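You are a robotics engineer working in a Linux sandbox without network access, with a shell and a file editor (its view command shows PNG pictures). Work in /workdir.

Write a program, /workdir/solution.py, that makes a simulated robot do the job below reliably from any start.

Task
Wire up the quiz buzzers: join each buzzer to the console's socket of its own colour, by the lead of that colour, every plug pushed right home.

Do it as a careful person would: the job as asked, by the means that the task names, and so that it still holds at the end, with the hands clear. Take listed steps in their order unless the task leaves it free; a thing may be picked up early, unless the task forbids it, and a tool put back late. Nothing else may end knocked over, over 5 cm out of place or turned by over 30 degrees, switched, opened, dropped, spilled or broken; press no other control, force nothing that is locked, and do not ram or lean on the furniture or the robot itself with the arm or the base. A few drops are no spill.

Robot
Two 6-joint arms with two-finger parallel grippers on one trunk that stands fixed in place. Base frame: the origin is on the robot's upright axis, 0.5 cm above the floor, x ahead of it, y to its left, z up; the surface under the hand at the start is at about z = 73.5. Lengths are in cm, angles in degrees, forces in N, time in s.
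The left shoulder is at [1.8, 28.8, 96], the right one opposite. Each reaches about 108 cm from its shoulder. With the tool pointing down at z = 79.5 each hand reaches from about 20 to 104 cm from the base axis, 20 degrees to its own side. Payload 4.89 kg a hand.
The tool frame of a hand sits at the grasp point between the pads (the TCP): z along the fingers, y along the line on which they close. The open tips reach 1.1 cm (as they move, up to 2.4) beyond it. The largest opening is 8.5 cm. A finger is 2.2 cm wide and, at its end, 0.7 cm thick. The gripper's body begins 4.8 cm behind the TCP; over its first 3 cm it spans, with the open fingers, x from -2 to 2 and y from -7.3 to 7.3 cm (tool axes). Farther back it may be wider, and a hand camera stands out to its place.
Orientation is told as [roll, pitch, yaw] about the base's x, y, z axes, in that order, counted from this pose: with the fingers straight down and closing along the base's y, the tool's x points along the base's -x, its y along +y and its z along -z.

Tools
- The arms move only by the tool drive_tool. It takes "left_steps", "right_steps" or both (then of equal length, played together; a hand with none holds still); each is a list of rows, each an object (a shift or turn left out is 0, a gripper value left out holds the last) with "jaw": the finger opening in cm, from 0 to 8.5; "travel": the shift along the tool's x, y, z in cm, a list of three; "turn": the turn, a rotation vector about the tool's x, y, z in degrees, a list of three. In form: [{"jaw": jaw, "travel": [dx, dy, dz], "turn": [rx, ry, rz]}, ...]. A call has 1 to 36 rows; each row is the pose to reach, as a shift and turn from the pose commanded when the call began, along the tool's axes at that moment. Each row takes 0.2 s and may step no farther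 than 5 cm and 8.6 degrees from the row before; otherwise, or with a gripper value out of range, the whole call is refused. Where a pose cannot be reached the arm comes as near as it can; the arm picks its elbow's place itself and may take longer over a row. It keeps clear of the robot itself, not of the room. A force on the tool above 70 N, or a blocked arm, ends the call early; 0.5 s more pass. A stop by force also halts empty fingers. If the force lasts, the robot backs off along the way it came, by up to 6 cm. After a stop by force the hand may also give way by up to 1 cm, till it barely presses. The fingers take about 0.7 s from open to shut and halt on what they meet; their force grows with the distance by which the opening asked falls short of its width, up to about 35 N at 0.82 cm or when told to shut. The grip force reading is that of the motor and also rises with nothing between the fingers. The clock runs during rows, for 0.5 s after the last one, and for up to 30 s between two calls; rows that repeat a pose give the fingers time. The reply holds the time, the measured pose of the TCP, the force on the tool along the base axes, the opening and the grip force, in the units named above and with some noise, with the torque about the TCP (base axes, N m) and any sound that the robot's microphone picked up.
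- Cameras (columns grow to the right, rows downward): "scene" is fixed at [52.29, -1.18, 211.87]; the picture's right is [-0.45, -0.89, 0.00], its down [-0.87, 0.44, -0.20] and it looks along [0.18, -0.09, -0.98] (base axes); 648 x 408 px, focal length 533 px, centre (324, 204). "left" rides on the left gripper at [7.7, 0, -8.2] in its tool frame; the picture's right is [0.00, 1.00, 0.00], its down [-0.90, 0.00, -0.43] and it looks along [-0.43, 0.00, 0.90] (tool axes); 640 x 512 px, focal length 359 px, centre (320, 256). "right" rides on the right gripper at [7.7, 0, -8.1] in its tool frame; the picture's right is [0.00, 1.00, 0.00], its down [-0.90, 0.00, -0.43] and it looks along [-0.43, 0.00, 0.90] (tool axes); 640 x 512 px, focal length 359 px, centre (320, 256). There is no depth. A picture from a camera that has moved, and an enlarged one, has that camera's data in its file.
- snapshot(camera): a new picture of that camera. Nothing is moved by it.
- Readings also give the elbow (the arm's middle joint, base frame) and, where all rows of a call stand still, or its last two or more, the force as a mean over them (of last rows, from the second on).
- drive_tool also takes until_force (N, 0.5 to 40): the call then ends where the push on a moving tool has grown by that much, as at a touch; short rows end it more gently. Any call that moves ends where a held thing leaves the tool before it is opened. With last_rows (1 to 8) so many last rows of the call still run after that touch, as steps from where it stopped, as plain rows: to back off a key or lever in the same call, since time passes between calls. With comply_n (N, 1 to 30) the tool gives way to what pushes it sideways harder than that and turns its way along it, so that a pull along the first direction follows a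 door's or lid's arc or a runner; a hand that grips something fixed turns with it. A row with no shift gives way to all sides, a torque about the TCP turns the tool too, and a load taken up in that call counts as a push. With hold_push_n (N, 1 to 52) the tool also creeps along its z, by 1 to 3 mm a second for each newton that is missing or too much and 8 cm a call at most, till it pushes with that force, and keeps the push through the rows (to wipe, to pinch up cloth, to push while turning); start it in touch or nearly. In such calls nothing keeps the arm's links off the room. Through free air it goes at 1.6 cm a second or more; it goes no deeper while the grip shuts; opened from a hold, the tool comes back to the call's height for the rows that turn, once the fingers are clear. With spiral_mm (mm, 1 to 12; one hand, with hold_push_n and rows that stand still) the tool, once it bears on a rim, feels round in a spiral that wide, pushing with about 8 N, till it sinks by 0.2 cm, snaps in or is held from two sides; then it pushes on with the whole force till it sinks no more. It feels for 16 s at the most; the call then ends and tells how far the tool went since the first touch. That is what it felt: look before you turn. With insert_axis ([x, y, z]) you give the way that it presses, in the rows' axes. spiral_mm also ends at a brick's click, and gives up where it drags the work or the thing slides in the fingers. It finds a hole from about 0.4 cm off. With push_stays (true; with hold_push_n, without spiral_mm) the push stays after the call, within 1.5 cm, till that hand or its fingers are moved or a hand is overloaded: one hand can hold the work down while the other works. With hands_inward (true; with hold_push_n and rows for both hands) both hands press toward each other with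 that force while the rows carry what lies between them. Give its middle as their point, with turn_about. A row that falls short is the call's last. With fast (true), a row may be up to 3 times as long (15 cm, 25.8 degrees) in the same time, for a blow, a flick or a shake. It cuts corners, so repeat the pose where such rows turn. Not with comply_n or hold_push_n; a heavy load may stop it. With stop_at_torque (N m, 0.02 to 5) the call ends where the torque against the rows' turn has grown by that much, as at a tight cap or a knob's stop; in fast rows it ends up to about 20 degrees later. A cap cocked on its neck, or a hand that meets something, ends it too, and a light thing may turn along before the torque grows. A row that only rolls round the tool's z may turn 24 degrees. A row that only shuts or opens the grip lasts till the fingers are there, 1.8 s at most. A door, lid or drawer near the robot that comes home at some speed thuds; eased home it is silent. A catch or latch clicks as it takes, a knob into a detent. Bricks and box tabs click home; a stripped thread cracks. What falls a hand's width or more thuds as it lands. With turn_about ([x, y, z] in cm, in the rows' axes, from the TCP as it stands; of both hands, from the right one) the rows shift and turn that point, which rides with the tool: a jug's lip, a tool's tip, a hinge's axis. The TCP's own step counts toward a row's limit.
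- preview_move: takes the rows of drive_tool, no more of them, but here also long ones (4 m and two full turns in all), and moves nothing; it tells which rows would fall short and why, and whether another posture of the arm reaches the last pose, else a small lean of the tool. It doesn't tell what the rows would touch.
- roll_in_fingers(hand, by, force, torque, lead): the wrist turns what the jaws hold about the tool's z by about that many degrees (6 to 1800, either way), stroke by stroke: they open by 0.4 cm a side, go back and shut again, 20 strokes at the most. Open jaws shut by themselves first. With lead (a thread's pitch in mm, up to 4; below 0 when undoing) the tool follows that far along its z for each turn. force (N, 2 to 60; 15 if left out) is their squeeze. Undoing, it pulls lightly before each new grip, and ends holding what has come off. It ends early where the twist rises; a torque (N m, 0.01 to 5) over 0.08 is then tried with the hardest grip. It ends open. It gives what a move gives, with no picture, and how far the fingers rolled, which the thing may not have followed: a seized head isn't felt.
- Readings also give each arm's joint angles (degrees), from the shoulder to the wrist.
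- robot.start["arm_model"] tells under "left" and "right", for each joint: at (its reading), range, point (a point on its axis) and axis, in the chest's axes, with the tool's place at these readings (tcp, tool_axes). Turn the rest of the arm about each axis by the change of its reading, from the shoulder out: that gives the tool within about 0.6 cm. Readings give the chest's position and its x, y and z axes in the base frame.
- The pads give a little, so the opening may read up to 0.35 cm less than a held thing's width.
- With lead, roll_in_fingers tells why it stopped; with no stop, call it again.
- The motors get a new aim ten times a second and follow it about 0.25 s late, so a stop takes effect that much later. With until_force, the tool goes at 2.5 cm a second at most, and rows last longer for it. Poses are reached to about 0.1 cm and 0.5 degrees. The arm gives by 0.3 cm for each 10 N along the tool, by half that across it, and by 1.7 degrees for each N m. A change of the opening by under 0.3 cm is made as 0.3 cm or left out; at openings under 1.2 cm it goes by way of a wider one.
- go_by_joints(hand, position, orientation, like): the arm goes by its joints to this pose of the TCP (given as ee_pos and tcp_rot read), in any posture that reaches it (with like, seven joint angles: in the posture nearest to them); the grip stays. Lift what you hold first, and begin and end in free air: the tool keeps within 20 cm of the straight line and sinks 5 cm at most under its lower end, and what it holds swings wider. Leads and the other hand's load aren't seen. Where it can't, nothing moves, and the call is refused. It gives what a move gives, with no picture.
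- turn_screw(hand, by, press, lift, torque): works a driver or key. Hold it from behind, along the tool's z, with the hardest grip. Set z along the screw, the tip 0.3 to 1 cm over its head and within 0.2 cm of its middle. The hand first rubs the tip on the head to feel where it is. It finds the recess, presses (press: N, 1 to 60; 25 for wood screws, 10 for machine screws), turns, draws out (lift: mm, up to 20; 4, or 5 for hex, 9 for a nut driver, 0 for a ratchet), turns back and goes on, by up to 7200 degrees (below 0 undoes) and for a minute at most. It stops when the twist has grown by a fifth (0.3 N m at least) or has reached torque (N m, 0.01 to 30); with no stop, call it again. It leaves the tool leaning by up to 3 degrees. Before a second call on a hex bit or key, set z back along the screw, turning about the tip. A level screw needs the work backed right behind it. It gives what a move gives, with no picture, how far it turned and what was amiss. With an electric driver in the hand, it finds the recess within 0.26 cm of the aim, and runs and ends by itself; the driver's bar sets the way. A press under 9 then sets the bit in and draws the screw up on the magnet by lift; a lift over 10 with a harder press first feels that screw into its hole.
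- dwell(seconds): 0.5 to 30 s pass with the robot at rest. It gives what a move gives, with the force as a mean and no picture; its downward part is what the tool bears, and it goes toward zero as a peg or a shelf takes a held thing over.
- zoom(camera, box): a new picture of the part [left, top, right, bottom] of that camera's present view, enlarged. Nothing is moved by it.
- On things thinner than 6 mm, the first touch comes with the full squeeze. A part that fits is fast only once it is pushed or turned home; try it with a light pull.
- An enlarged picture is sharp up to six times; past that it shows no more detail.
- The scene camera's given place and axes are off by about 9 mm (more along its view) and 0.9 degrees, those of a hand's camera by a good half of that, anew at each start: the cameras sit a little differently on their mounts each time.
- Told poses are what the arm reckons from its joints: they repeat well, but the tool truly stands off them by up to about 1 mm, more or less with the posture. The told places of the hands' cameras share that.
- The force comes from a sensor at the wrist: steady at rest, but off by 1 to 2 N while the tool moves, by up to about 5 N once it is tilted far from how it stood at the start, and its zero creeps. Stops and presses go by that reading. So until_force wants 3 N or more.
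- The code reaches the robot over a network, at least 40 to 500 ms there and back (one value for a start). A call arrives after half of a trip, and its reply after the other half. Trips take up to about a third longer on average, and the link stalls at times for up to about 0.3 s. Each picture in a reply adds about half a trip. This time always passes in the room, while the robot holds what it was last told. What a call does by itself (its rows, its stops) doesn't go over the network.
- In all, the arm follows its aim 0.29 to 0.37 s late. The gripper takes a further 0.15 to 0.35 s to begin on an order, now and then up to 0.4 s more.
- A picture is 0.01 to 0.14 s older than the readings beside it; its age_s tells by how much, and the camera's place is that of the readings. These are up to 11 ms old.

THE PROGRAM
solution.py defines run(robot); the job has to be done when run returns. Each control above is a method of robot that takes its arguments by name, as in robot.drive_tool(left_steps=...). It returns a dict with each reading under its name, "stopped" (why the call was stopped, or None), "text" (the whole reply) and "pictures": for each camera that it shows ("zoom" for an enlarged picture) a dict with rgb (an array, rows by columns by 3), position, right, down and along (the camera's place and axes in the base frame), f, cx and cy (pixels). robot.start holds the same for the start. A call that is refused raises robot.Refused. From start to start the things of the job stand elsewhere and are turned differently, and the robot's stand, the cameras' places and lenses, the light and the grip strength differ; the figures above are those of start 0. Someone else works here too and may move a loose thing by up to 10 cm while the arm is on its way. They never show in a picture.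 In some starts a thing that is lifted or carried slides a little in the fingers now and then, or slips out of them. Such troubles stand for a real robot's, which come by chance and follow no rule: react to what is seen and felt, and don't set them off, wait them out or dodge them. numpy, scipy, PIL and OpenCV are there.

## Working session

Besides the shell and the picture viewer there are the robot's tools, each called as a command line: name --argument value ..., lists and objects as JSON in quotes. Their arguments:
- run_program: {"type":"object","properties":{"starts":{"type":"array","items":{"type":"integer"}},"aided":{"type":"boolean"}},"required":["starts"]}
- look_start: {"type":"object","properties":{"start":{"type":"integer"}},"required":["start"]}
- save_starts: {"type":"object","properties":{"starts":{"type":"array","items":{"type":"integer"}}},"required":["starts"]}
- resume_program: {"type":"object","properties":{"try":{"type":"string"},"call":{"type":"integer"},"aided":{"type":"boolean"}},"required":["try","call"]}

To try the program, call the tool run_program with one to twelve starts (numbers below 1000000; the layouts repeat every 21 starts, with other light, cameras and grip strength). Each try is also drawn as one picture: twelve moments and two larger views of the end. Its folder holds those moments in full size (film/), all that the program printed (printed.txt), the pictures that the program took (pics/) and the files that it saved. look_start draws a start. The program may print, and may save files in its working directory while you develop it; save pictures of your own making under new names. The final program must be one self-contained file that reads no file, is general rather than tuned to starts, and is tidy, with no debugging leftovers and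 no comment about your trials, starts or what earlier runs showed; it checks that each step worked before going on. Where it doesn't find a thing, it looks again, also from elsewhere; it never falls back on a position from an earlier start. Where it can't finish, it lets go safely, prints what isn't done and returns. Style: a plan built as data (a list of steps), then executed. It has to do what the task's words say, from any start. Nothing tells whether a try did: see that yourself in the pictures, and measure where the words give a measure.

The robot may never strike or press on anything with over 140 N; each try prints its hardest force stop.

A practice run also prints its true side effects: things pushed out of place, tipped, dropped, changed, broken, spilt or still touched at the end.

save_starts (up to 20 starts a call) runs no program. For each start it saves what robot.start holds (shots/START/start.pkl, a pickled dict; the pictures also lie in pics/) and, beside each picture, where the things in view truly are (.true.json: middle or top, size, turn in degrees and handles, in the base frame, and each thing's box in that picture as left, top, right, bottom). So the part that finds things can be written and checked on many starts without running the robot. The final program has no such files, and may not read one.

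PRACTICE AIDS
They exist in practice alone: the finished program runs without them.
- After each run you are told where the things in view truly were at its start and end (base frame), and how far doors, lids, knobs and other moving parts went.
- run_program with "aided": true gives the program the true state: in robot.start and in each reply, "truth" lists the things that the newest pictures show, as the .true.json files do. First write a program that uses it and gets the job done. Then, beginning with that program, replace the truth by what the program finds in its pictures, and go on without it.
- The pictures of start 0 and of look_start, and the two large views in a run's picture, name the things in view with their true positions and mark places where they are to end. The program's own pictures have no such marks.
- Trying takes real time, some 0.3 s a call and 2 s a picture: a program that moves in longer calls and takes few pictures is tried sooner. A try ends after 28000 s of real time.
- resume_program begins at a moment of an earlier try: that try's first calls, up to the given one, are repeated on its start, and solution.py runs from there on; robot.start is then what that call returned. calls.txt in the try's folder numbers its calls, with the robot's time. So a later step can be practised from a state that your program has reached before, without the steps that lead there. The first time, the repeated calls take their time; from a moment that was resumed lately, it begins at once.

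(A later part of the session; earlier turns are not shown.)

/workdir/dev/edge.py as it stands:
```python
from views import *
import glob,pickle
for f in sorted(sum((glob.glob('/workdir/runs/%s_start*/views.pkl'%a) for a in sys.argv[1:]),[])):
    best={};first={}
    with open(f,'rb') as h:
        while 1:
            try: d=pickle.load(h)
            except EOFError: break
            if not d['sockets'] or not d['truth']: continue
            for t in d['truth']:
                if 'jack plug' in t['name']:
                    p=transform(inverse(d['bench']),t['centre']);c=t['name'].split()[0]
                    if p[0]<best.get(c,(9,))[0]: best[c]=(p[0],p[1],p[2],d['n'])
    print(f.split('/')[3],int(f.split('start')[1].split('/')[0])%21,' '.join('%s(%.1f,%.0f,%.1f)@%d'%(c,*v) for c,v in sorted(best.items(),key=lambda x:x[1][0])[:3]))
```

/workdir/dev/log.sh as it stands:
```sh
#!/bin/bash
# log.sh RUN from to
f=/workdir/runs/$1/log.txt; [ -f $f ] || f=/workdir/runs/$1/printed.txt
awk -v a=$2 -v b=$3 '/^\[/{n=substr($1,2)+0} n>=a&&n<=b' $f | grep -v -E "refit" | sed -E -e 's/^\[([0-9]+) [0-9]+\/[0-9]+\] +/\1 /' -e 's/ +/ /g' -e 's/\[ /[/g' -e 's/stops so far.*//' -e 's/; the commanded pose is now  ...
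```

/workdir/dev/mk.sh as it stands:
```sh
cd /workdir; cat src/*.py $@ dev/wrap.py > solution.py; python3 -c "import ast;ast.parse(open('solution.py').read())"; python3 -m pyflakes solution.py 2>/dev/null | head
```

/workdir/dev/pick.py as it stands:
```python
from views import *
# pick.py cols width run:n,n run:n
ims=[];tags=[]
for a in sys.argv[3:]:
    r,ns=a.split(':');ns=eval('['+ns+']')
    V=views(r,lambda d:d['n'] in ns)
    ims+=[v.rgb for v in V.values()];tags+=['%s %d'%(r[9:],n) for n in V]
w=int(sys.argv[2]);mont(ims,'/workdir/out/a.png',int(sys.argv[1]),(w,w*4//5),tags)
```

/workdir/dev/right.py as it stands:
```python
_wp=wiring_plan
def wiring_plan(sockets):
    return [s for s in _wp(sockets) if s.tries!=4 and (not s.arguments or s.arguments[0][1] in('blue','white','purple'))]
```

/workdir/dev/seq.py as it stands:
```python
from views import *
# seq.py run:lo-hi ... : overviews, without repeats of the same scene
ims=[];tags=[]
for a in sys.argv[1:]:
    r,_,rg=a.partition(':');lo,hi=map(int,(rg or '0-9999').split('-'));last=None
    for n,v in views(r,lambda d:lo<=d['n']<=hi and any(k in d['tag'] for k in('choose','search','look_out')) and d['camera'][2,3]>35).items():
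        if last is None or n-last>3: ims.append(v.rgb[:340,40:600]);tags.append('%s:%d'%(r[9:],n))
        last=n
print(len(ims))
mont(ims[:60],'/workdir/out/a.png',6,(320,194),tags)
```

run_program --starts '[128,149,117,159,1010,1020]' --aided true

```text
start 128: the program ran to its end; ended at 635 s after 212 calls; force stops 0; side effects: none; picture: runs/022_start128/film.png
truly, at the start (base frame, cm): red lead middle [67.5, 26.8, 74.9]; red jack plug middle [79.7, 29.3, 75.2], turned -84.0 degrees; red jack plug middle [79.8, 25.6, 75.2], turned -89.0 degrees; yellow lead middle [70.1, 19.6, 74.8]; yellow jack plug middle [82.3, 21.7, 75.2], turned -89.0 degrees; yellow jack plug middle [82.3, 18.1, 75.2], turned -89.0 degrees; green lead middle [75.0, 31.3, 74.8]; green jack plug middle [85.5, 37.7, 75.2], turned -68.0 degrees; green jack plug middle [87.1, 34.4, 75.2], turned -68.0 degrees; blue lead middle [70.6, -2.6, 74.8]; blue jack plug middle [82.6, 0.5, 75.2], turned -83.0 degrees; blue jack plug middle [83.0, -3.0, 75.2], turned -83.0 degrees; white lead middle [69.8, 11.9, 74.8]; white jack plug middle [81.9, 14.3, 75.2], turned -87.0 degrees; white jack plug middle [82.1, 10.8, 75.2], turned -87.0 degrees; purple lead middle [71.2, 4.8, 74.8]
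truly, at the end (base frame, cm): red lead middle [74.2, 39.8, 76.8]; red jack plug middle [76.0, 55.4, 77.7], turned -84.0 degrees; red jack plug middle [88.3, 29.3, 77.7], turned -85.0 degrees; yellow lead middle [75.5, 33.0, 76.8]; yellow jack plug middle [76.6, 48.7, 77.7], turned -85.0 degrees; yellow jack plug middle [89.2, 19.7, 77.7], turned -85.0 degrees; green lead middle [78.3, 31.4, 76.4]; green jack plug middle [77.2, 41.9, 77.6], turned -85.0 degrees; green jack plug middle [88.7, 24.5, 77.6], turned -85.0 degrees; blue lead middle [70.6, -2.6, 74.8]; blue jack plug middle [82.6, 0.5, 75.2], turned -83.0 degrees; blue jack plug middle [83.0, -3.0, 75.2], turned -83.0 degrees; white lead middle [69.8, 11.9, 74.8]; white jack plug middle [81.9, 14.3, 75.2], turned -87.0 degrees; white jack plug middle [82.1, 10.8, 75.2], turned -87.0 degrees; purple lead middle [71.2, 4.8, 74.8]
136 connect console green - the fingers did not close on the lead
146 connect console green - the fingers did not close on the lead
212 Not home: blue buzzer plug, blue console plug, white buzzer plug, white console plug, purple buzzer plug, purple console plug

start 149: the program ran to its end; ended at 483 s after 174 calls; force stops 0; side effects: none; picture: runs/022_start149/film.png
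truly, at the start (base frame, cm): red lead middle [67.5, 26.8, 75.4]; red jack plug middle [79.7, 29.3, 75.6], turned -84.0 degrees; red jack plug middle [79.7, 25.6, 75.6], turned -89.0 degrees; yellow lead middle [70.1, 19.7, 75.2]; yellow jack plug middle [82.3, 21.7, 75.6], turned -89.0 degrees; yellow jack plug middle [82.3, 18.1, 75.6], turned -89.0 degrees; green lead middle [74.9, 31.4, 75.2]; green jack plug middle [85.4, 37.7, 75.6], turned -68.0 degrees; green jack plug middle [87.1, 34.4, 75.6], turned -68.0 degrees; blue lead middle [70.6, -2.6, 75.2]; blue jack plug middle [82.6, 0.6, 75.6], turned -83.0 degrees; blue jack plug middle [83.0, -3.0, 75.6], turned -83.0 degrees; white lead middle [69.8, 11.9, 75.2]; white jack plug middle [81.9, 14.4, 75.6], turned -87.0 degrees; white jack plug middle [82.1, 10.8, 75.6], turned -87.0 degrees; purple lead middle [71.2, 4.8, 75.2]
truly, at the end (base frame, cm): red lead middle [74.1, 40.6, 76.7]; red jack plug middle [88.3, 29.3, 78.1], turned -85.0 degrees; yellow lead middle [75.6, 32.9, 77.8]; yellow jack plug middle [89.2, 19.7, 78.1], turned -85.0 degrees; green lead middle [72.9, 30.3, 76.5]; green jack plug middle [88.7, 24.5, 78.1], turned -85.0 degrees; blue lead middle [70.6, -2.6, 75.2]; blue jack plug middle [82.6, 0.6, 75.6], turned -83.0 degrees; blue jack plug middle [83.0, -3.0, 75.6], turned -83.0 degrees; white lead middle [69.8, 11.9, 75.2]; white jack plug middle [81.9, 14.4, 75.6], turned -87.0 degrees; white jack plug middle [82.1, 10.8, 75.6], turned -87.0 degrees; purple lead middle [71.2, 4.8, 75.2]; purple jack plug middle [83.2, 7.7, 75.6], turned -85.0 degrees; purple jack plug middle [83.5, 4.1, 75.6], turned -85.0 degrees
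174 Not home: blue buzzer plug, blue console plug, white buzzer plug, white console plug, purple buzzer plug, purple console plug

start 117: the program ran to its end; ended at 439 s after 159 calls; force stops 0; side effects: none; picture: runs/022_start117/film.png
truly, at the start (base frame, cm): red lead middle [68.8, 25.7, 73.9]; red jack plug middle [80.5, 28.8, 74.2], turned -83.0 degrees; red jack plug middle [81.4, 25.4, 74.2], turned -84.0 degrees; yellow lead middle [71.1, 18.1, 73.8]; yellow jack plug middle [82.8, 22.2, 74.2], turned -79.0 degrees; yellow jack plug middle [83.5, 18.7, 74.2], turned -79.0 degrees; green lead middle [71.1, 30.8, 74.0]; green jack plug middle [82.5, 35.6, 74.2], turned -75.0 degrees; green jack plug middle [83.2, 33.0, 74.2], turned -72.0 degrees; blue lead middle [68.5, -3.4, 73.8]; blue jack plug middle [80.4, 0.1, 74.2], turned -82.0 degrees; blue jack plug middle [80.9, -3.4, 74.2], turned -82.0 degrees; white lead middle [73.5, 12.5, 73.8]; white jack plug middle [85.5, 15.6, 74.2], turned -84.0 degrees; white jack plug middle [85.9, 12.0, 74.2], turned -84.0 degrees; purple lead middle [75.3, 6.1, 73.8]
truly, at the end (base frame, cm): red lead middle [76.7, 41.0, 76.4]; red jack plug middle [78.4, 56.0, 76.7], turned -84.0 degrees; red jack plug middle [91.1, 30.0, 76.7], turned -85.0 degrees; yellow lead middle [78.2, 33.6, 76.3]; yellow jack plug middle [79.1, 49.3, 76.7], turned -84.0 degrees; yellow jack plug middle [92.1, 20.5, 76.7], turned -84.0 degrees; green lead middle [75.7, 30.7, 75.0]; green jack plug middle [79.8, 42.5, 76.7], turned -84.0 degrees; green jack plug middle [91.6, 25.2, 76.7], turned -84.0 degrees; blue lead middle [68.5, -3.4, 73.8]; blue jack plug middle [80.4, 0.1, 74.2], turned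 -82.0 degrees; blue jack plug middle [80.9, -3.4, 74.2], turned -82.0 degrees; white lead middle [73.5, 12.5, 73.8]; white jack plug middle [85.5, 15.6, 74.2], turned -84.0 degrees; white jack plug middle [85.9, 12.0, 74.2], turned -84.0 degrees; purple lead middle [75.3, 6.1, 73.8]
159 Not home: blue buzzer plug, blue console plug, white buzzer plug, white console plug, purple buzzer plug, purple console plug

start 159: the program ran to its end; ended at 454 s after 156 calls; force stops 0; side effects: none; picture: runs/022_start159/film.png
truly, at the start (base frame, cm): red lead middle [68.8, 25.7, 73.7]; red jack plug middle [80.5, 28.8, 74.0], turned -83.0 degrees; red jack plug middle [81.4, 25.4, 74.0], turned -84.0 degrees; yellow lead middle [71.1, 18.1, 73.6]; yellow jack plug middle [82.8, 22.2, 74.0], turned -79.0 degrees; yellow jack plug middle [83.5, 18.7, 74.0], turned -79.0 degrees; green lead middle [71.1, 30.8, 73.8]; green jack plug middle [82.5, 35.6, 74.0], turned -75.0 degrees; green jack plug middle [83.2, 33.0, 74.0], turned -72.0 degrees; blue lead middle [68.5, -3.4, 73.6]; blue jack plug middle [80.4, 0.1, 74.0], turned -82.0 degrees; blue jack plug middle [80.9, -3.4, 74.0], turned -82.0 degrees; white lead middle [73.5, 12.5, 73.6]; white jack plug middle [85.5, 15.6, 74.0], turned -84.0 degrees; white jack plug middle [85.9, 12.0, 74.0], turned -84.0 degrees; purple lead middle [75.3, 6.1, 73.6]
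truly, at the end (base frame, cm): red lead middle [76.5, 41.1, 76.0]; red jack plug middle [78.4, 56.0, 76.5], turned -84.0 degrees; red jack plug middle [91.1, 30.0, 76.5], turned -84.0 degrees; yellow lead middle [78.3, 33.5, 76.1]; yellow jack plug middle [79.1, 49.3, 76.5], turned -84.0 degrees; yellow jack plug middle [92.1, 20.5, 76.5], turned -84.0 degrees; green lead middle [75.7, 30.7, 74.8]; green jack plug middle [79.8, 42.5, 76.5], turned -84.0 degrees; green jack plug middle [91.6, 25.2, 76.4], turned -84.0 degrees; blue lead middle [68.5, -3.4, 73.6]; blue jack plug middle [80.4, 0.1, 74.0], turned -82.0 degrees; blue jack plug middle [80.9, -3.4, 74.0], turned -82.0 degrees; white lead middle [73.5, 12.5, 73.6]; white jack plug middle [85.5, 15.6, 74.0], turned -84.0 degrees; white jack plug middle [85.9, 12.0, 74.0], turned -84.0 degrees; purple lead middle [75.3, 6.1, 73.6]
156 Not home: blue buzzer plug, blue console plug, white buzzer plug, white console plug, purple buzzer plug, purple console plug

start 1010: the program ran to its end; ended at 508 s after 163 calls; force stops 0; side effects: none; picture: runs/022_start1010/film.png
truly, at the start (base frame, cm): red lead middle [67.5, 26.8, 74.3]; red jack plug middle [79.7, 29.3, 74.5], turned -84.0 degrees; red jack plug middle [79.8, 25.6, 74.5], turned -89.0 degrees; yellow lead middle [70.1, 19.6, 74.1]; yellow jack plug middle [82.3, 21.7, 74.5], turned -89.0 degrees; yellow jack plug middle [82.3, 18.1, 74.5], turned -89.0 degrees; green lead middle [75.0, 31.3, 74.1]; green jack plug middle [85.5, 37.7, 74.5], turned -68.0 degrees; green jack plug middle [87.1, 34.4, 74.5], turned -68.0 degrees; blue lead middle [70.6, -2.6, 74.1]; blue jack plug middle [82.6, 0.5, 74.5], turned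 -83.0 degrees; blue jack plug middle [83.0, -3.0, 74.5], turned -83.0 degrees; white lead middle [69.8, 11.9, 74.1]; white jack plug middle [81.9, 14.3, 74.5], turned -87.0 degrees; white jack plug middle [82.1, 10.8, 74.5], turned -87.0 degrees; purple lead middle [71.2, 4.8, 74.1]
truly, at the end (base frame, cm): red lead middle [74.1, 40.6, 75.3]; red jack plug middle [76.0, 55.4, 77.0], turned -84.0 degrees; red jack plug middle [88.3, 29.2, 77.0], turned -85.0 degrees; yellow lead middle [75.6, 32.9, 76.7]; yellow jack plug middle [76.6, 48.7, 77.0], turned -85.0 degrees; yellow jack plug middle [89.2, 19.7, 77.0], turned -85.0 degrees; green lead middle [72.9, 30.2, 75.4]; green jack plug middle [77.2, 41.9, 77.0], turned -85.0 degrees; green jack plug middle [88.7, 24.5, 77.0], turned -85.0 degrees; blue lead middle [70.6, -2.6, 74.1]; blue jack plug middle [82.6, 0.5, 74.5], turned -83.0 degrees; blue jack plug middle [83.0, -3.0, 74.5], turned -83.0 degrees; white lead middle [69.8, 11.9, 74.1]; white jack plug middle [81.9, 14.3, 74.5], turned -87.0 degrees; white jack plug middle [82.1, 10.8, 74.5], turned -87.0 degrees; purple lead middle [71.2, 4.8, 74.1]
91 set_aside console green - something is in the way of the fingers
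163 Not home: blue buzzer plug, blue console plug, white buzzer plug, white console plug, purple buzzer plug, purple console plug

start 1020: the program ran to its end; ended at 480 s after 159 calls; force stops 0; side effects: none; picture: runs/022_start1020/film.png
truly, at the start (base frame, cm): red lead middle [68.8, 25.7, 74.4]; red jack plug middle [80.5, 28.8, 74.7], turned -83.0 degrees; red jack plug middle [81.4, 25.4, 74.7], turned -84.0 degrees; yellow lead middle [71.1, 18.1, 74.3]; yellow jack plug middle [82.8, 22.2, 74.7], turned -79.0 degrees; yellow jack plug middle [83.5, 18.7, 74.7], turned -79.0 degrees; green lead middle [71.1, 30.8, 74.5]; green jack plug middle [82.5, 35.6, 74.7], turned -75.0 degrees; green jack plug middle [83.2, 33.0, 74.7], turned -72.0 degrees; blue lead middle [68.5, -3.4, 74.3]; blue jack plug middle [80.4, 0.1, 74.7], turned -82.0 degrees; blue jack plug middle [80.9, -3.4, 74.7], turned -82.0 degrees; white lead middle [73.5, 12.5, 74.3]; white jack plug middle [85.5, 15.6, 74.7], turned -84.0 degrees; white jack plug middle [85.9, 12.0, 74.7], turned -84.0 degrees; purple lead middle [75.3, 6.1, 74.3]
truly, at the end (base frame, cm): red lead middle [76.7, 41.0, 76.9]; red jack plug middle [78.4, 56.0, 77.2], turned -84.0 degrees; red jack plug middle [91.1, 30.0, 77.2], turned -84.0 degrees; yellow lead middle [78.2, 33.6, 76.8]; yellow jack plug middle [79.1, 49.3, 77.2], turned -84.0 degrees; yellow jack plug middle [92.1, 20.5, 77.2], turned -84.0 degrees; green lead middle [75.7, 30.7, 75.5]; green jack plug middle [91.6, 25.2, 77.2], turned -84.0 degrees; blue lead middle [68.5, -3.4, 74.3]; blue jack plug middle [80.4, 0.1, 74.7], turned -82.0 degrees; blue jack plug middle [80.9, -3.4, 74.7], turned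 -82.0 degrees; white lead middle [73.5, 12.5, 74.3]; white jack plug middle [85.5, 15.6, 74.7], turned -84.0 degrees; white jack plug middle [85.9, 12.0, 74.7], turned -84.0 degrees; purple lead middle [75.3, 6.1, 74.3]; purple jack plug middle [87.3, 9.2, 74.7], turned -84.0 degrees
159 Not home: blue buzzer plug, blue console plug, white buzzer plug, white console plug, purple buzzer plug, purple console plug
```

```bash
cd /workdir/dev; grep pinned ../runs/022_*/log.txt | cut -c9-140; python3 seq.py 022_start128:60-999 022_start149:55-999 022_start1010:55-999 022_start117:45-999 022_start159:45-999; python3 edge.py 022
```

```text
022_start1010/log.txt:[60 148/164]    pinned_down green [-6.57 16.31  0.7  -0.    3.32] True
022_start1010/log.txt:[81 219/285]    pinned_down green [-14.98  38.47   0.7   -0.    57.58] False
022_start1020/log.txt:[48 110/120]    pinned_down green [-8.47 15.86  0.7   0.   -4.42] True
022_start1020/log.txt:[72 191/242]    pinned_down green [-13.8   20.11   0.7    0.   -26.31] False
022_start117/log.txt:[54 110/125]    pinned_down green [-8.44 15.81  0.7   0.   -1.87] True
022_start117/log.txt:[75 175/216]    pinned_down green [-13.95  20.04   0.7    0.   -26.23] False
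022_start128/log.txt:[63 144/139]    pinned_down green [-6.1  16.34  0.7  -0.   17.42] True
022_start128/log.txt:[84 215/233]    pinned_down green [-6.3  16.4   0.7   0.   -2.09] False
022_start149/log.txt:[57 124/135]    pinned_down green [-6.57 16.22  0.7  -0.   18.34] True
022_start149/log.txt:[78 189/234]    pinned_down green [-10.79  17.37   0.7    0.    -1.42] False
022_start159/log.txt:[48 105/120]    pinned_down green [-8.36 16.    0.7   0.   -4.93] True
022_start159/log.txt:[72 184/237]    pinned_down green [-12.06  19.17   0.7    0.   -21.49] False
35
022_start1010 2 red(-16.4,19,0.7)@78 green(-15.6,38,0.8)@102 yellow(-15.2,32,3.2)@138
022_start1020 12 green(-23.9,17,0.7)@96 red(-17.4,19,0.7)@86 yellow(-15.2,32,3.2)@131
022_start117 12 green(-23.5,17,0.8)@89 red(-17.5,18,0.8)@89 yellow(-15.1,32,3.3)@134
022_start128 2 red(-26.1,23,0.7)@98 green(-24.0,17,0.7)@98 yellow(-15.8,13,0.7)@194
022_start149 2 green(-25.2,18,0.9)@92 red(-23.8,20,0.9)@92 yellow(-15.2,32,3.2)@149
022_start159 12 green(-23.5,17,0.8)@86 red(-15.8,17,0.8)@86 yellow(-15.3,32,3.1)@131
```

View /workdir/out/a.png

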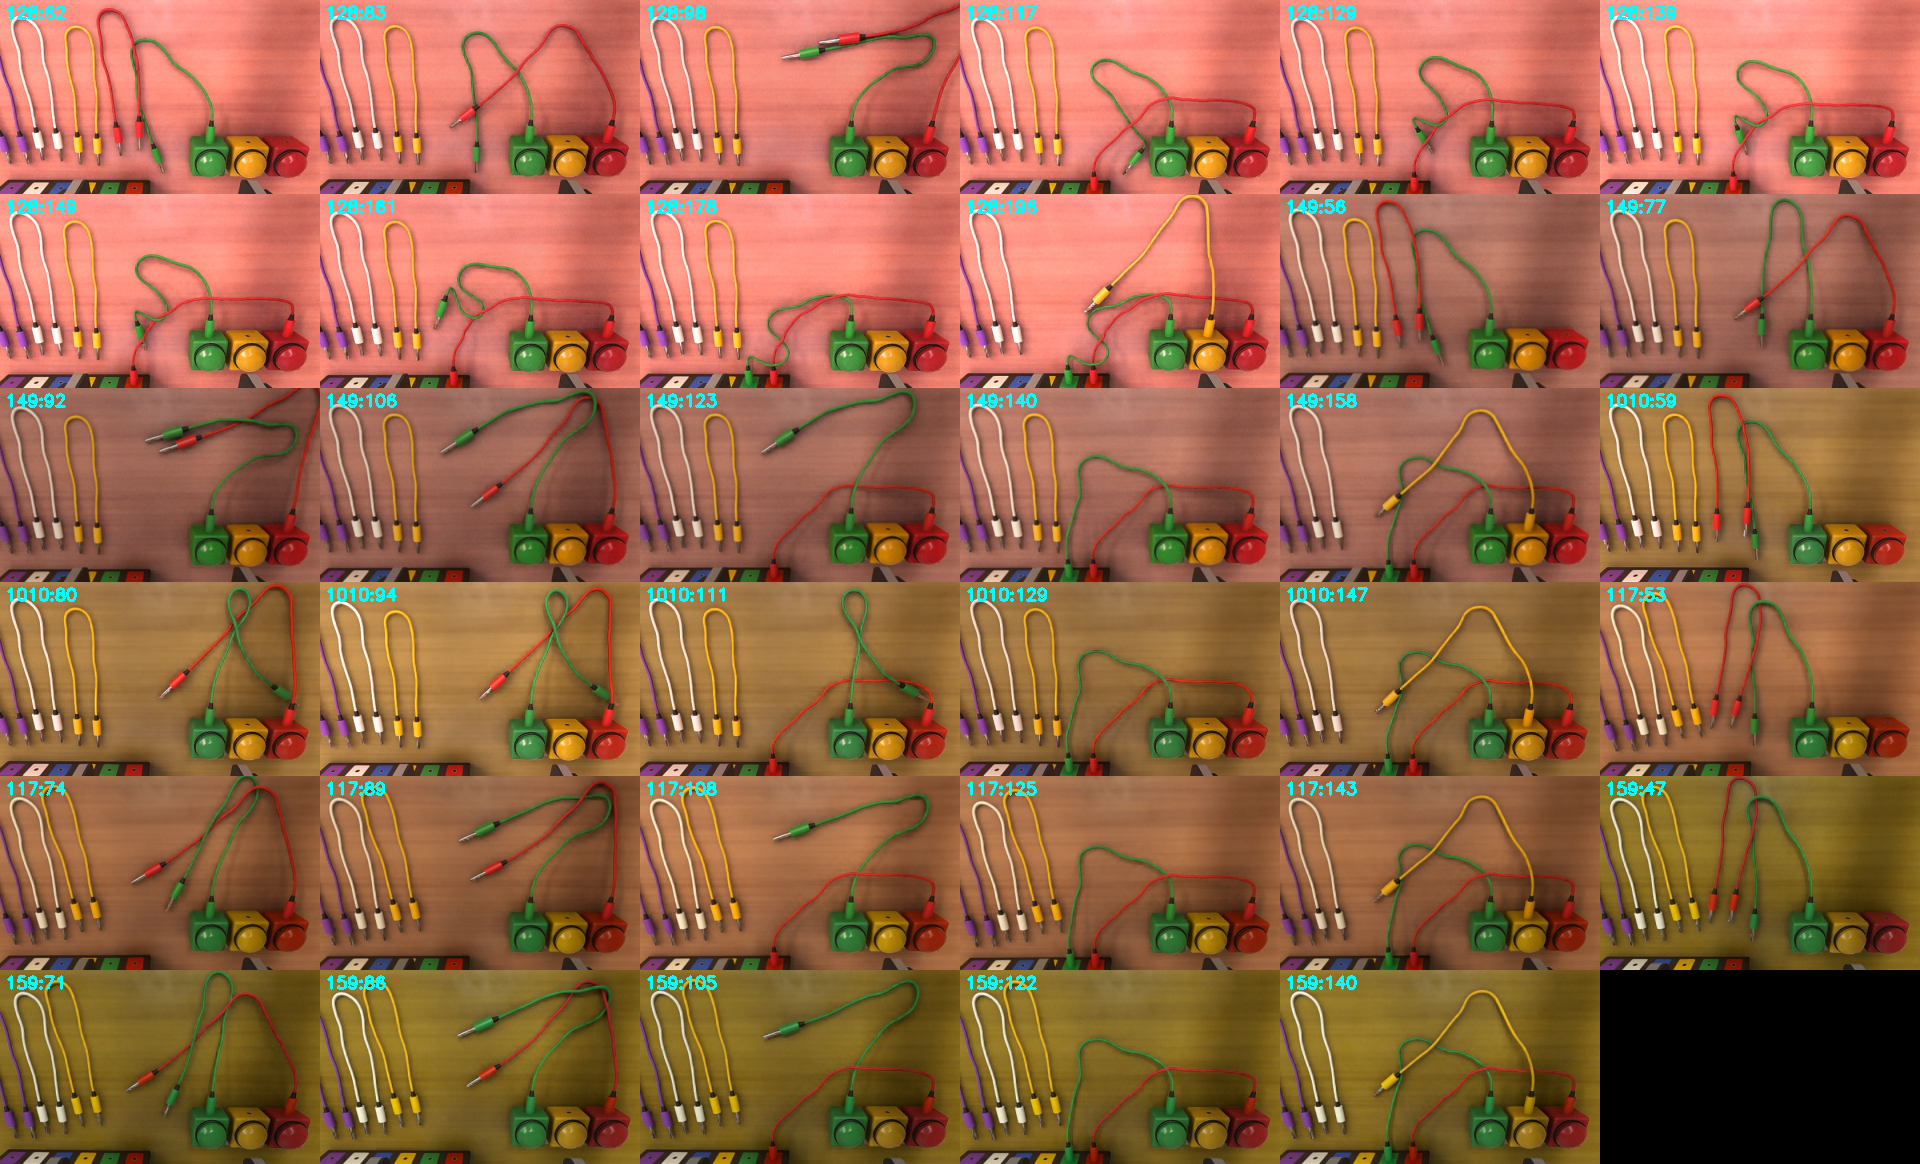

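```bash
cd /workdir/dev; bash log.sh 022_start128 116 162 150 | grep -v "look \|8.5[0-9] *$"; python3 pick.py 4 480 022_start128:119,121,131,133,141,143,151,153
```

```text
117 best_grasp (console, green) left [-5.51 20.07 0.7 0. -32.33] behind 0.0 tc 0.0 (False, 1.3, 0.7, 0, 1.9, -10, 0, 0) cost 5.8
119 best_grasp (console, green) left [-5.5 20.01 0.7 0. -33.15] behind 0.0 tc 0.0 (False, 0.5, 0.7, 0, 1.9, -10, 8, 0) cost 6.0
120 l 7 [-4.55 18.11 8.33] [8.2 9.6 -31.8] F [0.4 -0.1 0.5] w 1.96 
121 best_fit [0.07 0.01 0.01 -1.47 -0.64] 0.72
122 l 13 {until: 4} [-4.94 19.28 2.88] [7.9 8.9 -32.3] F [0.3 -0.4 0. ] w 1.96 
123 l 1 [-4.93 19.25 2.87] [7.9 8.8 -32.3] F [0.5 -0.5 0.1] w 1.44 
124 l 17 {until: 7} [-13.08 12.06 3.46] [0.3 10. -0.1] F [1.5 0.8 1.1] w 1.44 
125 l 2 {until: 4} [-13.05 12.06 3.19] [0.2 10.1 -0. ] F [1.9 0.7 3.5] w 1.44 
126 l 1 [-13.13 12.01 3.1 ] [0.2 10.1 -0. ] F [0.4 -0.4 0. ] w 2.2 
127 l 3 {until: 7} [-11.46 12.01 12.47] [0.2 10.1 -0. ] F [0.3 -0.5 -0.1] w 2.2 
129 best_grasp (console, green) left [-9.69 13.87 0.7 -0. 29.63] behind 0.0 tc 1.0 (True, -0.7, 0.7, 0, 2.2, 18, 0, 0) cost 5.2
131 best_grasp (console, green) left [-10.07 13.84 0.7 -0. 24.93] behind 0.0 tc 0.0 (True, -0.7, 0.7, 0, 2.2, 18, 0, 0) cost 3.7
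132 l 7 [-12.85 12.58 7.96] [0.1 -18. 25. ] F [-0.4 0.1 0.4] w 2.24 
133 best_fit [-0.07 -0. 0.67 15.21 -1.2 ] 0.65
134 l 13 {until: 4} [-10.83 13.46 3.46] [-0.7 -3. 24. ] F [1.2 -0.5 1.5] w 2.24 
135 l 1 [-10.78 13.53 3.85] [-0.6 -3.2 24. ] F [-1.4 1.8 7.9] w 0.12 
136 l 1 [-10.84 13.54 3.97] [-0.6 -3.2 24. ] F [-0.2 0. 0.1] w 1.27 
136 !!! connect console green - the fingers did not close on the lead
136 === connect (console, green)
137 l 3 {until: 7} [-11.26 13.31 11.99] [-0.6 -3.2 24. ] F [0.1 -0.2 -0.4] w 1.27 
139 best_grasp (console, green) left [-9.8 13.54 0.7 -0. 18.36] behind 0.0 tc 0.7 (False, 4.0, 0.31, 0.25, 1.4, 0, 0, 0) cost 6.9
141 best_grasp (console, green) left [-10.04 13.44 0.7 -0. 14.69] behind 0.0 tc 0.0 (True, -0.3, 0.7, 0, 2.2, 18, 0, 0) cost 6.2
142 l 6 [-12.64 12.8 7.94] [-0.3 -18.1 14.6] F [-0.3 -0.1 -0.1] w 2.2 
143 best_fit [0.07 0.01 0.28 9.63 -0.24] 0.67
144 l 13 {until: 4} [-10.51 13.39 2.95] [0.4 -8.5 14.4] F [0. -0.6 1.6] w 2.2 
145 l 1 [-10.48 13.36 2.88] [0.4 -8.5 14.4] F [0.5 -0.5 0.6] w 1.56 
146 l 1 [-10.47 13.35 2.9 ] [0.4 -8.6 14.9] F [-0.4 -0.3 0.4] w 2.37 
146 !!! connect console green - the fingers did not close on the lead
146 === connect (console, green)
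147 l 3 {until: 7} [-11.87 12.94 12.49] [0.4 -8.5 14.9] F [-0.3 0.2 -0.3] w 2.37 
149 best_grasp (console, green) left [-9.56 13.44 0.7 -0. 14.61] behind 0.0 tc 0.5 (False, -3.0, 0.37, 0, 1.4, 0, 0, 0) cost 8.0
151 best_grasp (console, green) left [-9.79 13.42 0.7 -0. 11.72] behind 0.0 tc 0.0 (False, -3.0, 0.37, 0, 1.4, 0, 0, 0) cost 7.7
152 l 5 [-12.79 12.89 8.08] [-0.1 -0.2 11.6] F [-0.2 -0.1 0.3] w 1.4 
153 best_fit [-0.01 0.01 0.26 11.5 -0.98] 0.69
154 l 12 {until: 4} [-12.34 12.9 3.05] [0. 11.8 10.9] F [0.9 -0.2 0.4] w 1.4 
155 l 1 [-12.34 12.91 3.05] [0. 11.8 10.9] F [0.7 -0.2 0.7] w 0.81 
156 l 10 {until: 7} [-18.93 10.05 3.15] [0.2 0.1 -0. ] F [1.8 1.4 0.4] w 0.81 
157 l 2 {until: 4} [-18.94 10.05 2.88] [0.2 0.1 -0. ] F [1.2 1. 1.7] w 0.81 stopped in row 2 : FORCE
158 l 1 [-18.99 10.04 2.88] [0.3 0.1 -0. ] F [1.4 0.7 0.8] w 1.6 
159 l 3 {until: 7} [-18.96 10.02 12.47] [0.2 0.1 -0. ] F [-0.2 -0.1 -0.6] w 1.56 
161 best_grasp (console, green) left [-14.35 10.34 0.7 0. -22.43] behind 0.0 tc 0.0 (True, -0.3, 0.7, 0, 2.2, 18, 0, 0) cost -0.0
```

View /workdir/out/a.png

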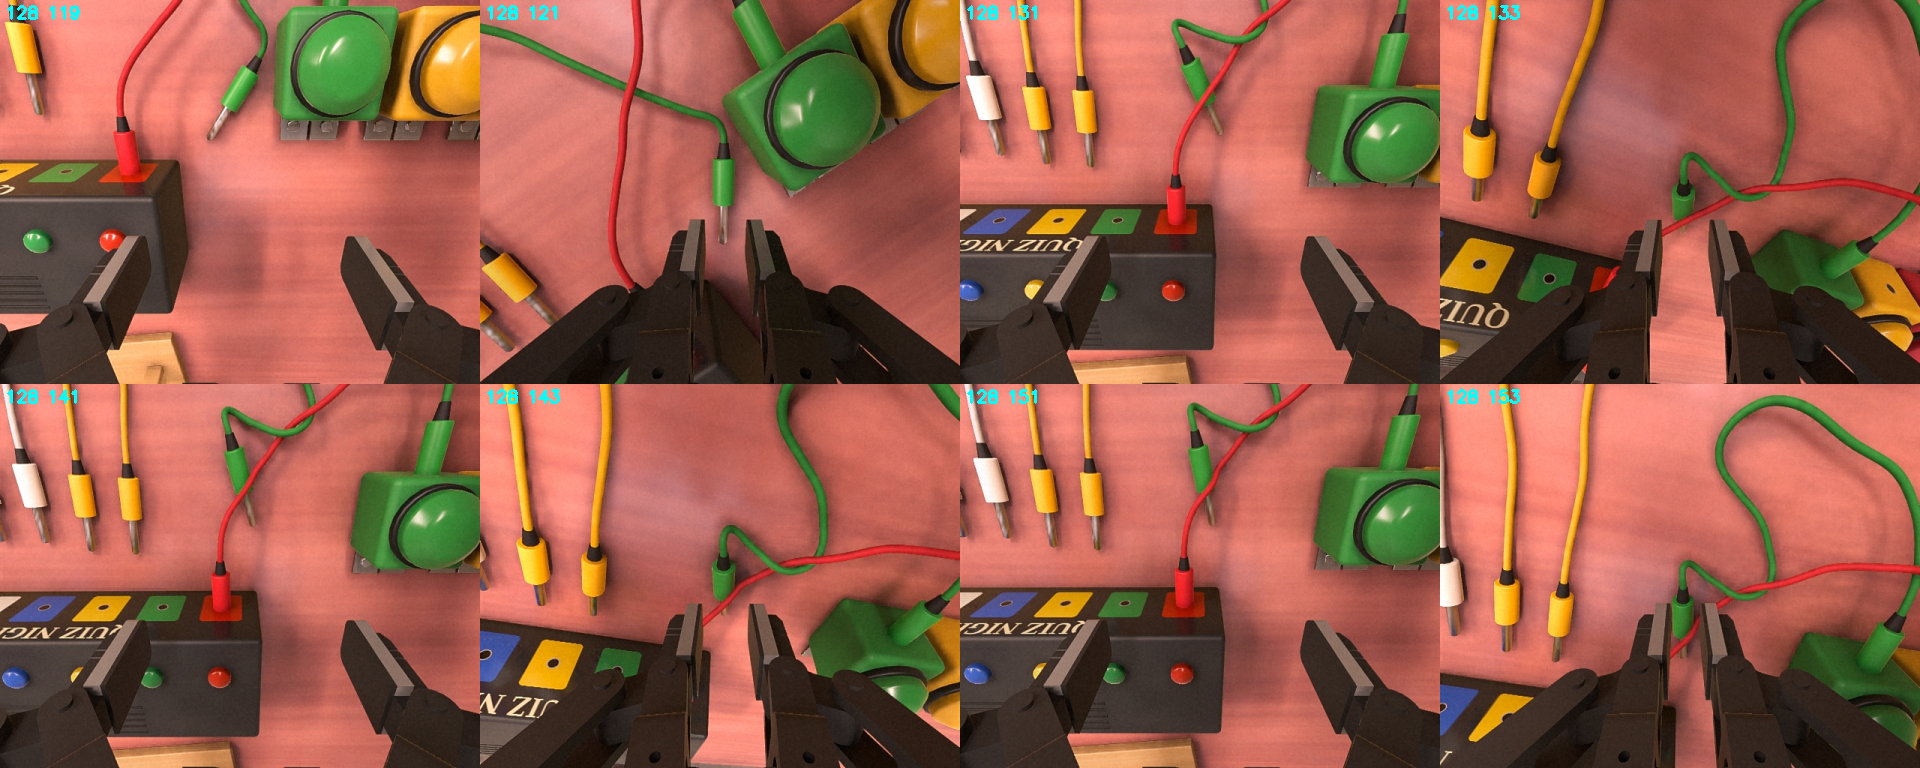

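```bash
cd /workdir; sh dev/mk.sh dev/right.py; cat src/c_sockets.py
```

```text
# ---------------------------------------------------------------- finding the sockets

HUES = {"red": (-22, 22), "yellow": (26, 68), "green": (85, 175), "blue": (195, 252),
        "purple": (256, 332)}
STRONG_CHANNEL = {"red": 0, "yellow": 0, "white": 0, "green": 1, "blue": 2, "purple": 2}
Mark = namedtuple("Mark", "colour view pixel")


def hue_saturation_value(rgb):
    hsv = cv2.cvtColor(np.float32(rgb).reshape(-1, 1, 3) / 255, cv2.COLOR_RGB2HSV)
    hue, saturation, value = np.moveaxis(hsv.reshape(np.shape(rgb)), -1, 0)
    return (hue + 22) % 360 - 22, saturation, value


def colour_name(rgb):
    hue, saturation, value = hue_saturation_value(rgb)
    if value > 0.42 and saturation < (0.22 if 190 < hue < 330 else 0.4):
        return "white"
    for name, (low, high) in HUES.items():
        if low <= hue < high and value > 0.14 and saturation > (0.6 if high < 80 else 0.3):
            return name
    return None


def socket_marks(view):
    """Dark spots in an evenly coloured face: they may be sockets."""
    marks = []
    for channel, level in itertools.product(range(3), (0.55, 0.75)):
        plane = view.smooth[..., channel]
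        filled = cv2.morphologyEx(plane, cv2.MORPH_CLOSE, np.ones((19, 19), np.uint8))
        dark = (plane < level * filled) & (filled - plane > 10)
        count, spots, stats, middles = cv2.connectedComponentsWithStats(dark.astype(np.uint8))
        for index in range(1, count):
            x, y, width, height, area = stats[index]
            rim = 3 + int(0.4 * np.sqrt(area))
            room = min(x, y, plane.shape[1] - x - width, plane.shape[0] - y - height)
            if not 4 <= area <= 1200 or area < 0.4 * width * height or room < rim:
                continue
            window = np.s_[y - rim:y + height + rim, x - rim:x + width + rim]
            away = cv2.distanceTransform((spots[window] != index).astype(np.uint8), cv2.DIST_L2, 3)
            ring = view.smooth[window][(away > rim / 2) & (away <= rim)]
            face = np.median(ring, axis=0)
            colour, pixel = colour_name(face), middles[index]
            if (STRONG_CHANNEL.get(colour) == channel and view.rays(pixel)[2] < -0.2
                    and np.percentile(np.abs(ring - face).max(axis=1), 90) < 0.22 * face.max()
                    and all(np.linalg.norm(mark.pixel - pixel) > 4 for mark in marks)):
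                size = max(width, height) / view.scale(view.on_plane(pixel, SOCKET_HEIGHT))
                if 0.3 < size < 1.3:
                    marks.append(Mark(colour, view, pixel))
    return marks


def mark_place(mark):
    return mark.view.on_plane(mark.pixel, SOCKET_HEIGHT)


def hole_middle(view, colour, guess):
    """The middle of the socket's hole in the upright face through guess, or None."""
    ys, zs = np.meshgrid(*2 * [np.linspace(-0.7, 0.7, 71)])
    offsets, radii = np.stack([0 * ys, ys, zs], axis=-1), np.hypot(ys, zs)
    middle = np.array(guess, float)
    for _ in range(5):
        patch = view.sample(view.smooth, middle + offsets)[..., STRONG_CHANNEL[colour]]
        face = np.median(patch[(radii > 0.5) & (radii < 0.7)])
        hole = np.median(patch[radii < 0.18])
        if hole > 0.85 * face - 1:
            return None
        weights = np.clip(2 * (face - patch) / (face - hole) - 0.5, 0, 1) * (radii < 0.55)
        middle += np.tensordot(weights, offsets, 2) / weights.sum()
    return middle if 0.24 < 0.02 * np.sqrt(weights.sum() / np.pi) < 0.44 else None


def console_row(marks):
    """The best row of evenly spaced sockets: its frame, and its colours from right to left."""
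    places = np.array([mark_place(mark) for mark in marks])
    best_score, best = 2.0, (None, [])
    for a, b in itertools.permutations(range(len(marks)), 2):
        span = places[b] - places[a]
        gaps = np.linalg.norm(span) / CONSOLE_PITCH
        if not 1.8 < gaps < 5.3 or abs(gaps - round(gaps)) > 0.25 or unit(span)[1] < 0.3:
            continue
        row = {}
        for slot in range(6):
            misses = np.linalg.norm(places - places[a] - span * slot / round(gaps), axis=1)
            nearest = int(misses.argmin())
            if misses[nearest] < 1.2:
                row.setdefault(marks[nearest].colour, (1 - misses[nearest] / 2, places[nearest]))
        score = sum(weight for weight, _ in row.values())
        if score > best_score:
            middle = np.mean([place for _, place in row.values()], axis=0) * (1, 1, 0)
            best_score, best = score, (frame(middle, yaw=heading(span) - 90), list(row))
    return best


def rough_sockets(marks, order):
    """The sockets' places: the console's from its row, the buzzers' where marks crowd."""
    sockets = {("console", colour): np.array([0, (slot - 2.5) * CONSOLE_PITCH, SOCKET_HEIGHT])
               for slot, colour in enumerate(order)}
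    for colour in COLOURS:
        places = np.array([mark_place(mark) for mark in marks if mark.colour == colour])
        places = np.array([place for place in places if abs(place[1]) > 17 and place[0] < 10])
        if len(places) >= 3:
            gaps = np.linalg.norm(places[:, None] - places, axis=2)
            support = np.exp(-(gaps / 1.5) ** 2).sum(axis=1)
            sockets["buzzer", colour] = places[gaps[support.argmax()] < 2].mean(axis=0)
    return sockets


def calibrate(hand, marks, order):
    """Fit the camera's seat, the bench frame and the buzzers' places to the marks.

    Gives the sockets that several views agree on.
    """
    found = {}
    for tolerance in (2.5, 0.6):
        sockets = rough_sockets(marks, order)
        names, guesses = list(sockets), np.array(list(sockets.values()))
        seen = []
        for mark, (index, name) in itertools.product(marks, enumerate(names)):
            place = mark_place(mark)
            if mark.colour == name[1] and np.linalg.norm(place - guesses[index]) < tolerance:
                hole = hole_middle(mark.view, mark.colour, place)
                if hole is not None:
                    seen.append((index, mark.view.told, mark.view.project(hole)))
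        if len(seen) < 15:
            return {}
        which, told, pixels = map(np.array, zip(*seen))
        lens = marks[0].view

        def unpack(x):
            places = guesses.copy()
            places[6:, :2] += x[10:].reshape(-1, 2)
            return frame(x[:3], *x[3:6]), hand.bench @ frame(x[6:9], yaw=x[9]), places

        def misses(x):
            fix, bench, places = unpack(x)
            to_camera = inverse(told @ fix) @ bench
            local = np.einsum("nij,nj->ni", to_camera[:, :3, :3], places[which]) + to_camera[:, :3, 3]
            return lens.centre + lens.focal * local[:, :2] / local[:, 2:] - pixels

        x = np.zeros(2 * len(names) - 2)
        for loss in ("soft_l1", "cauchy"):
            x = least_squares(lambda x: np.r_[misses(x).ravel(), 0.2 * x[:6], 0.01 * x[6:]],
                              x, loss=loss, f_scale=0.5).x
        agreed = np.bincount(which[np.linalg.norm(misses(x), axis=1) < 1.2], minlength=len(names))
        hand.fix, hand.bench, places = unpack(x)
        for mark in marks:
            hand.place(mark.view)
        found = {name: place for name, place, count in zip(names, places, agreed) if count >= 3}
    return found
```

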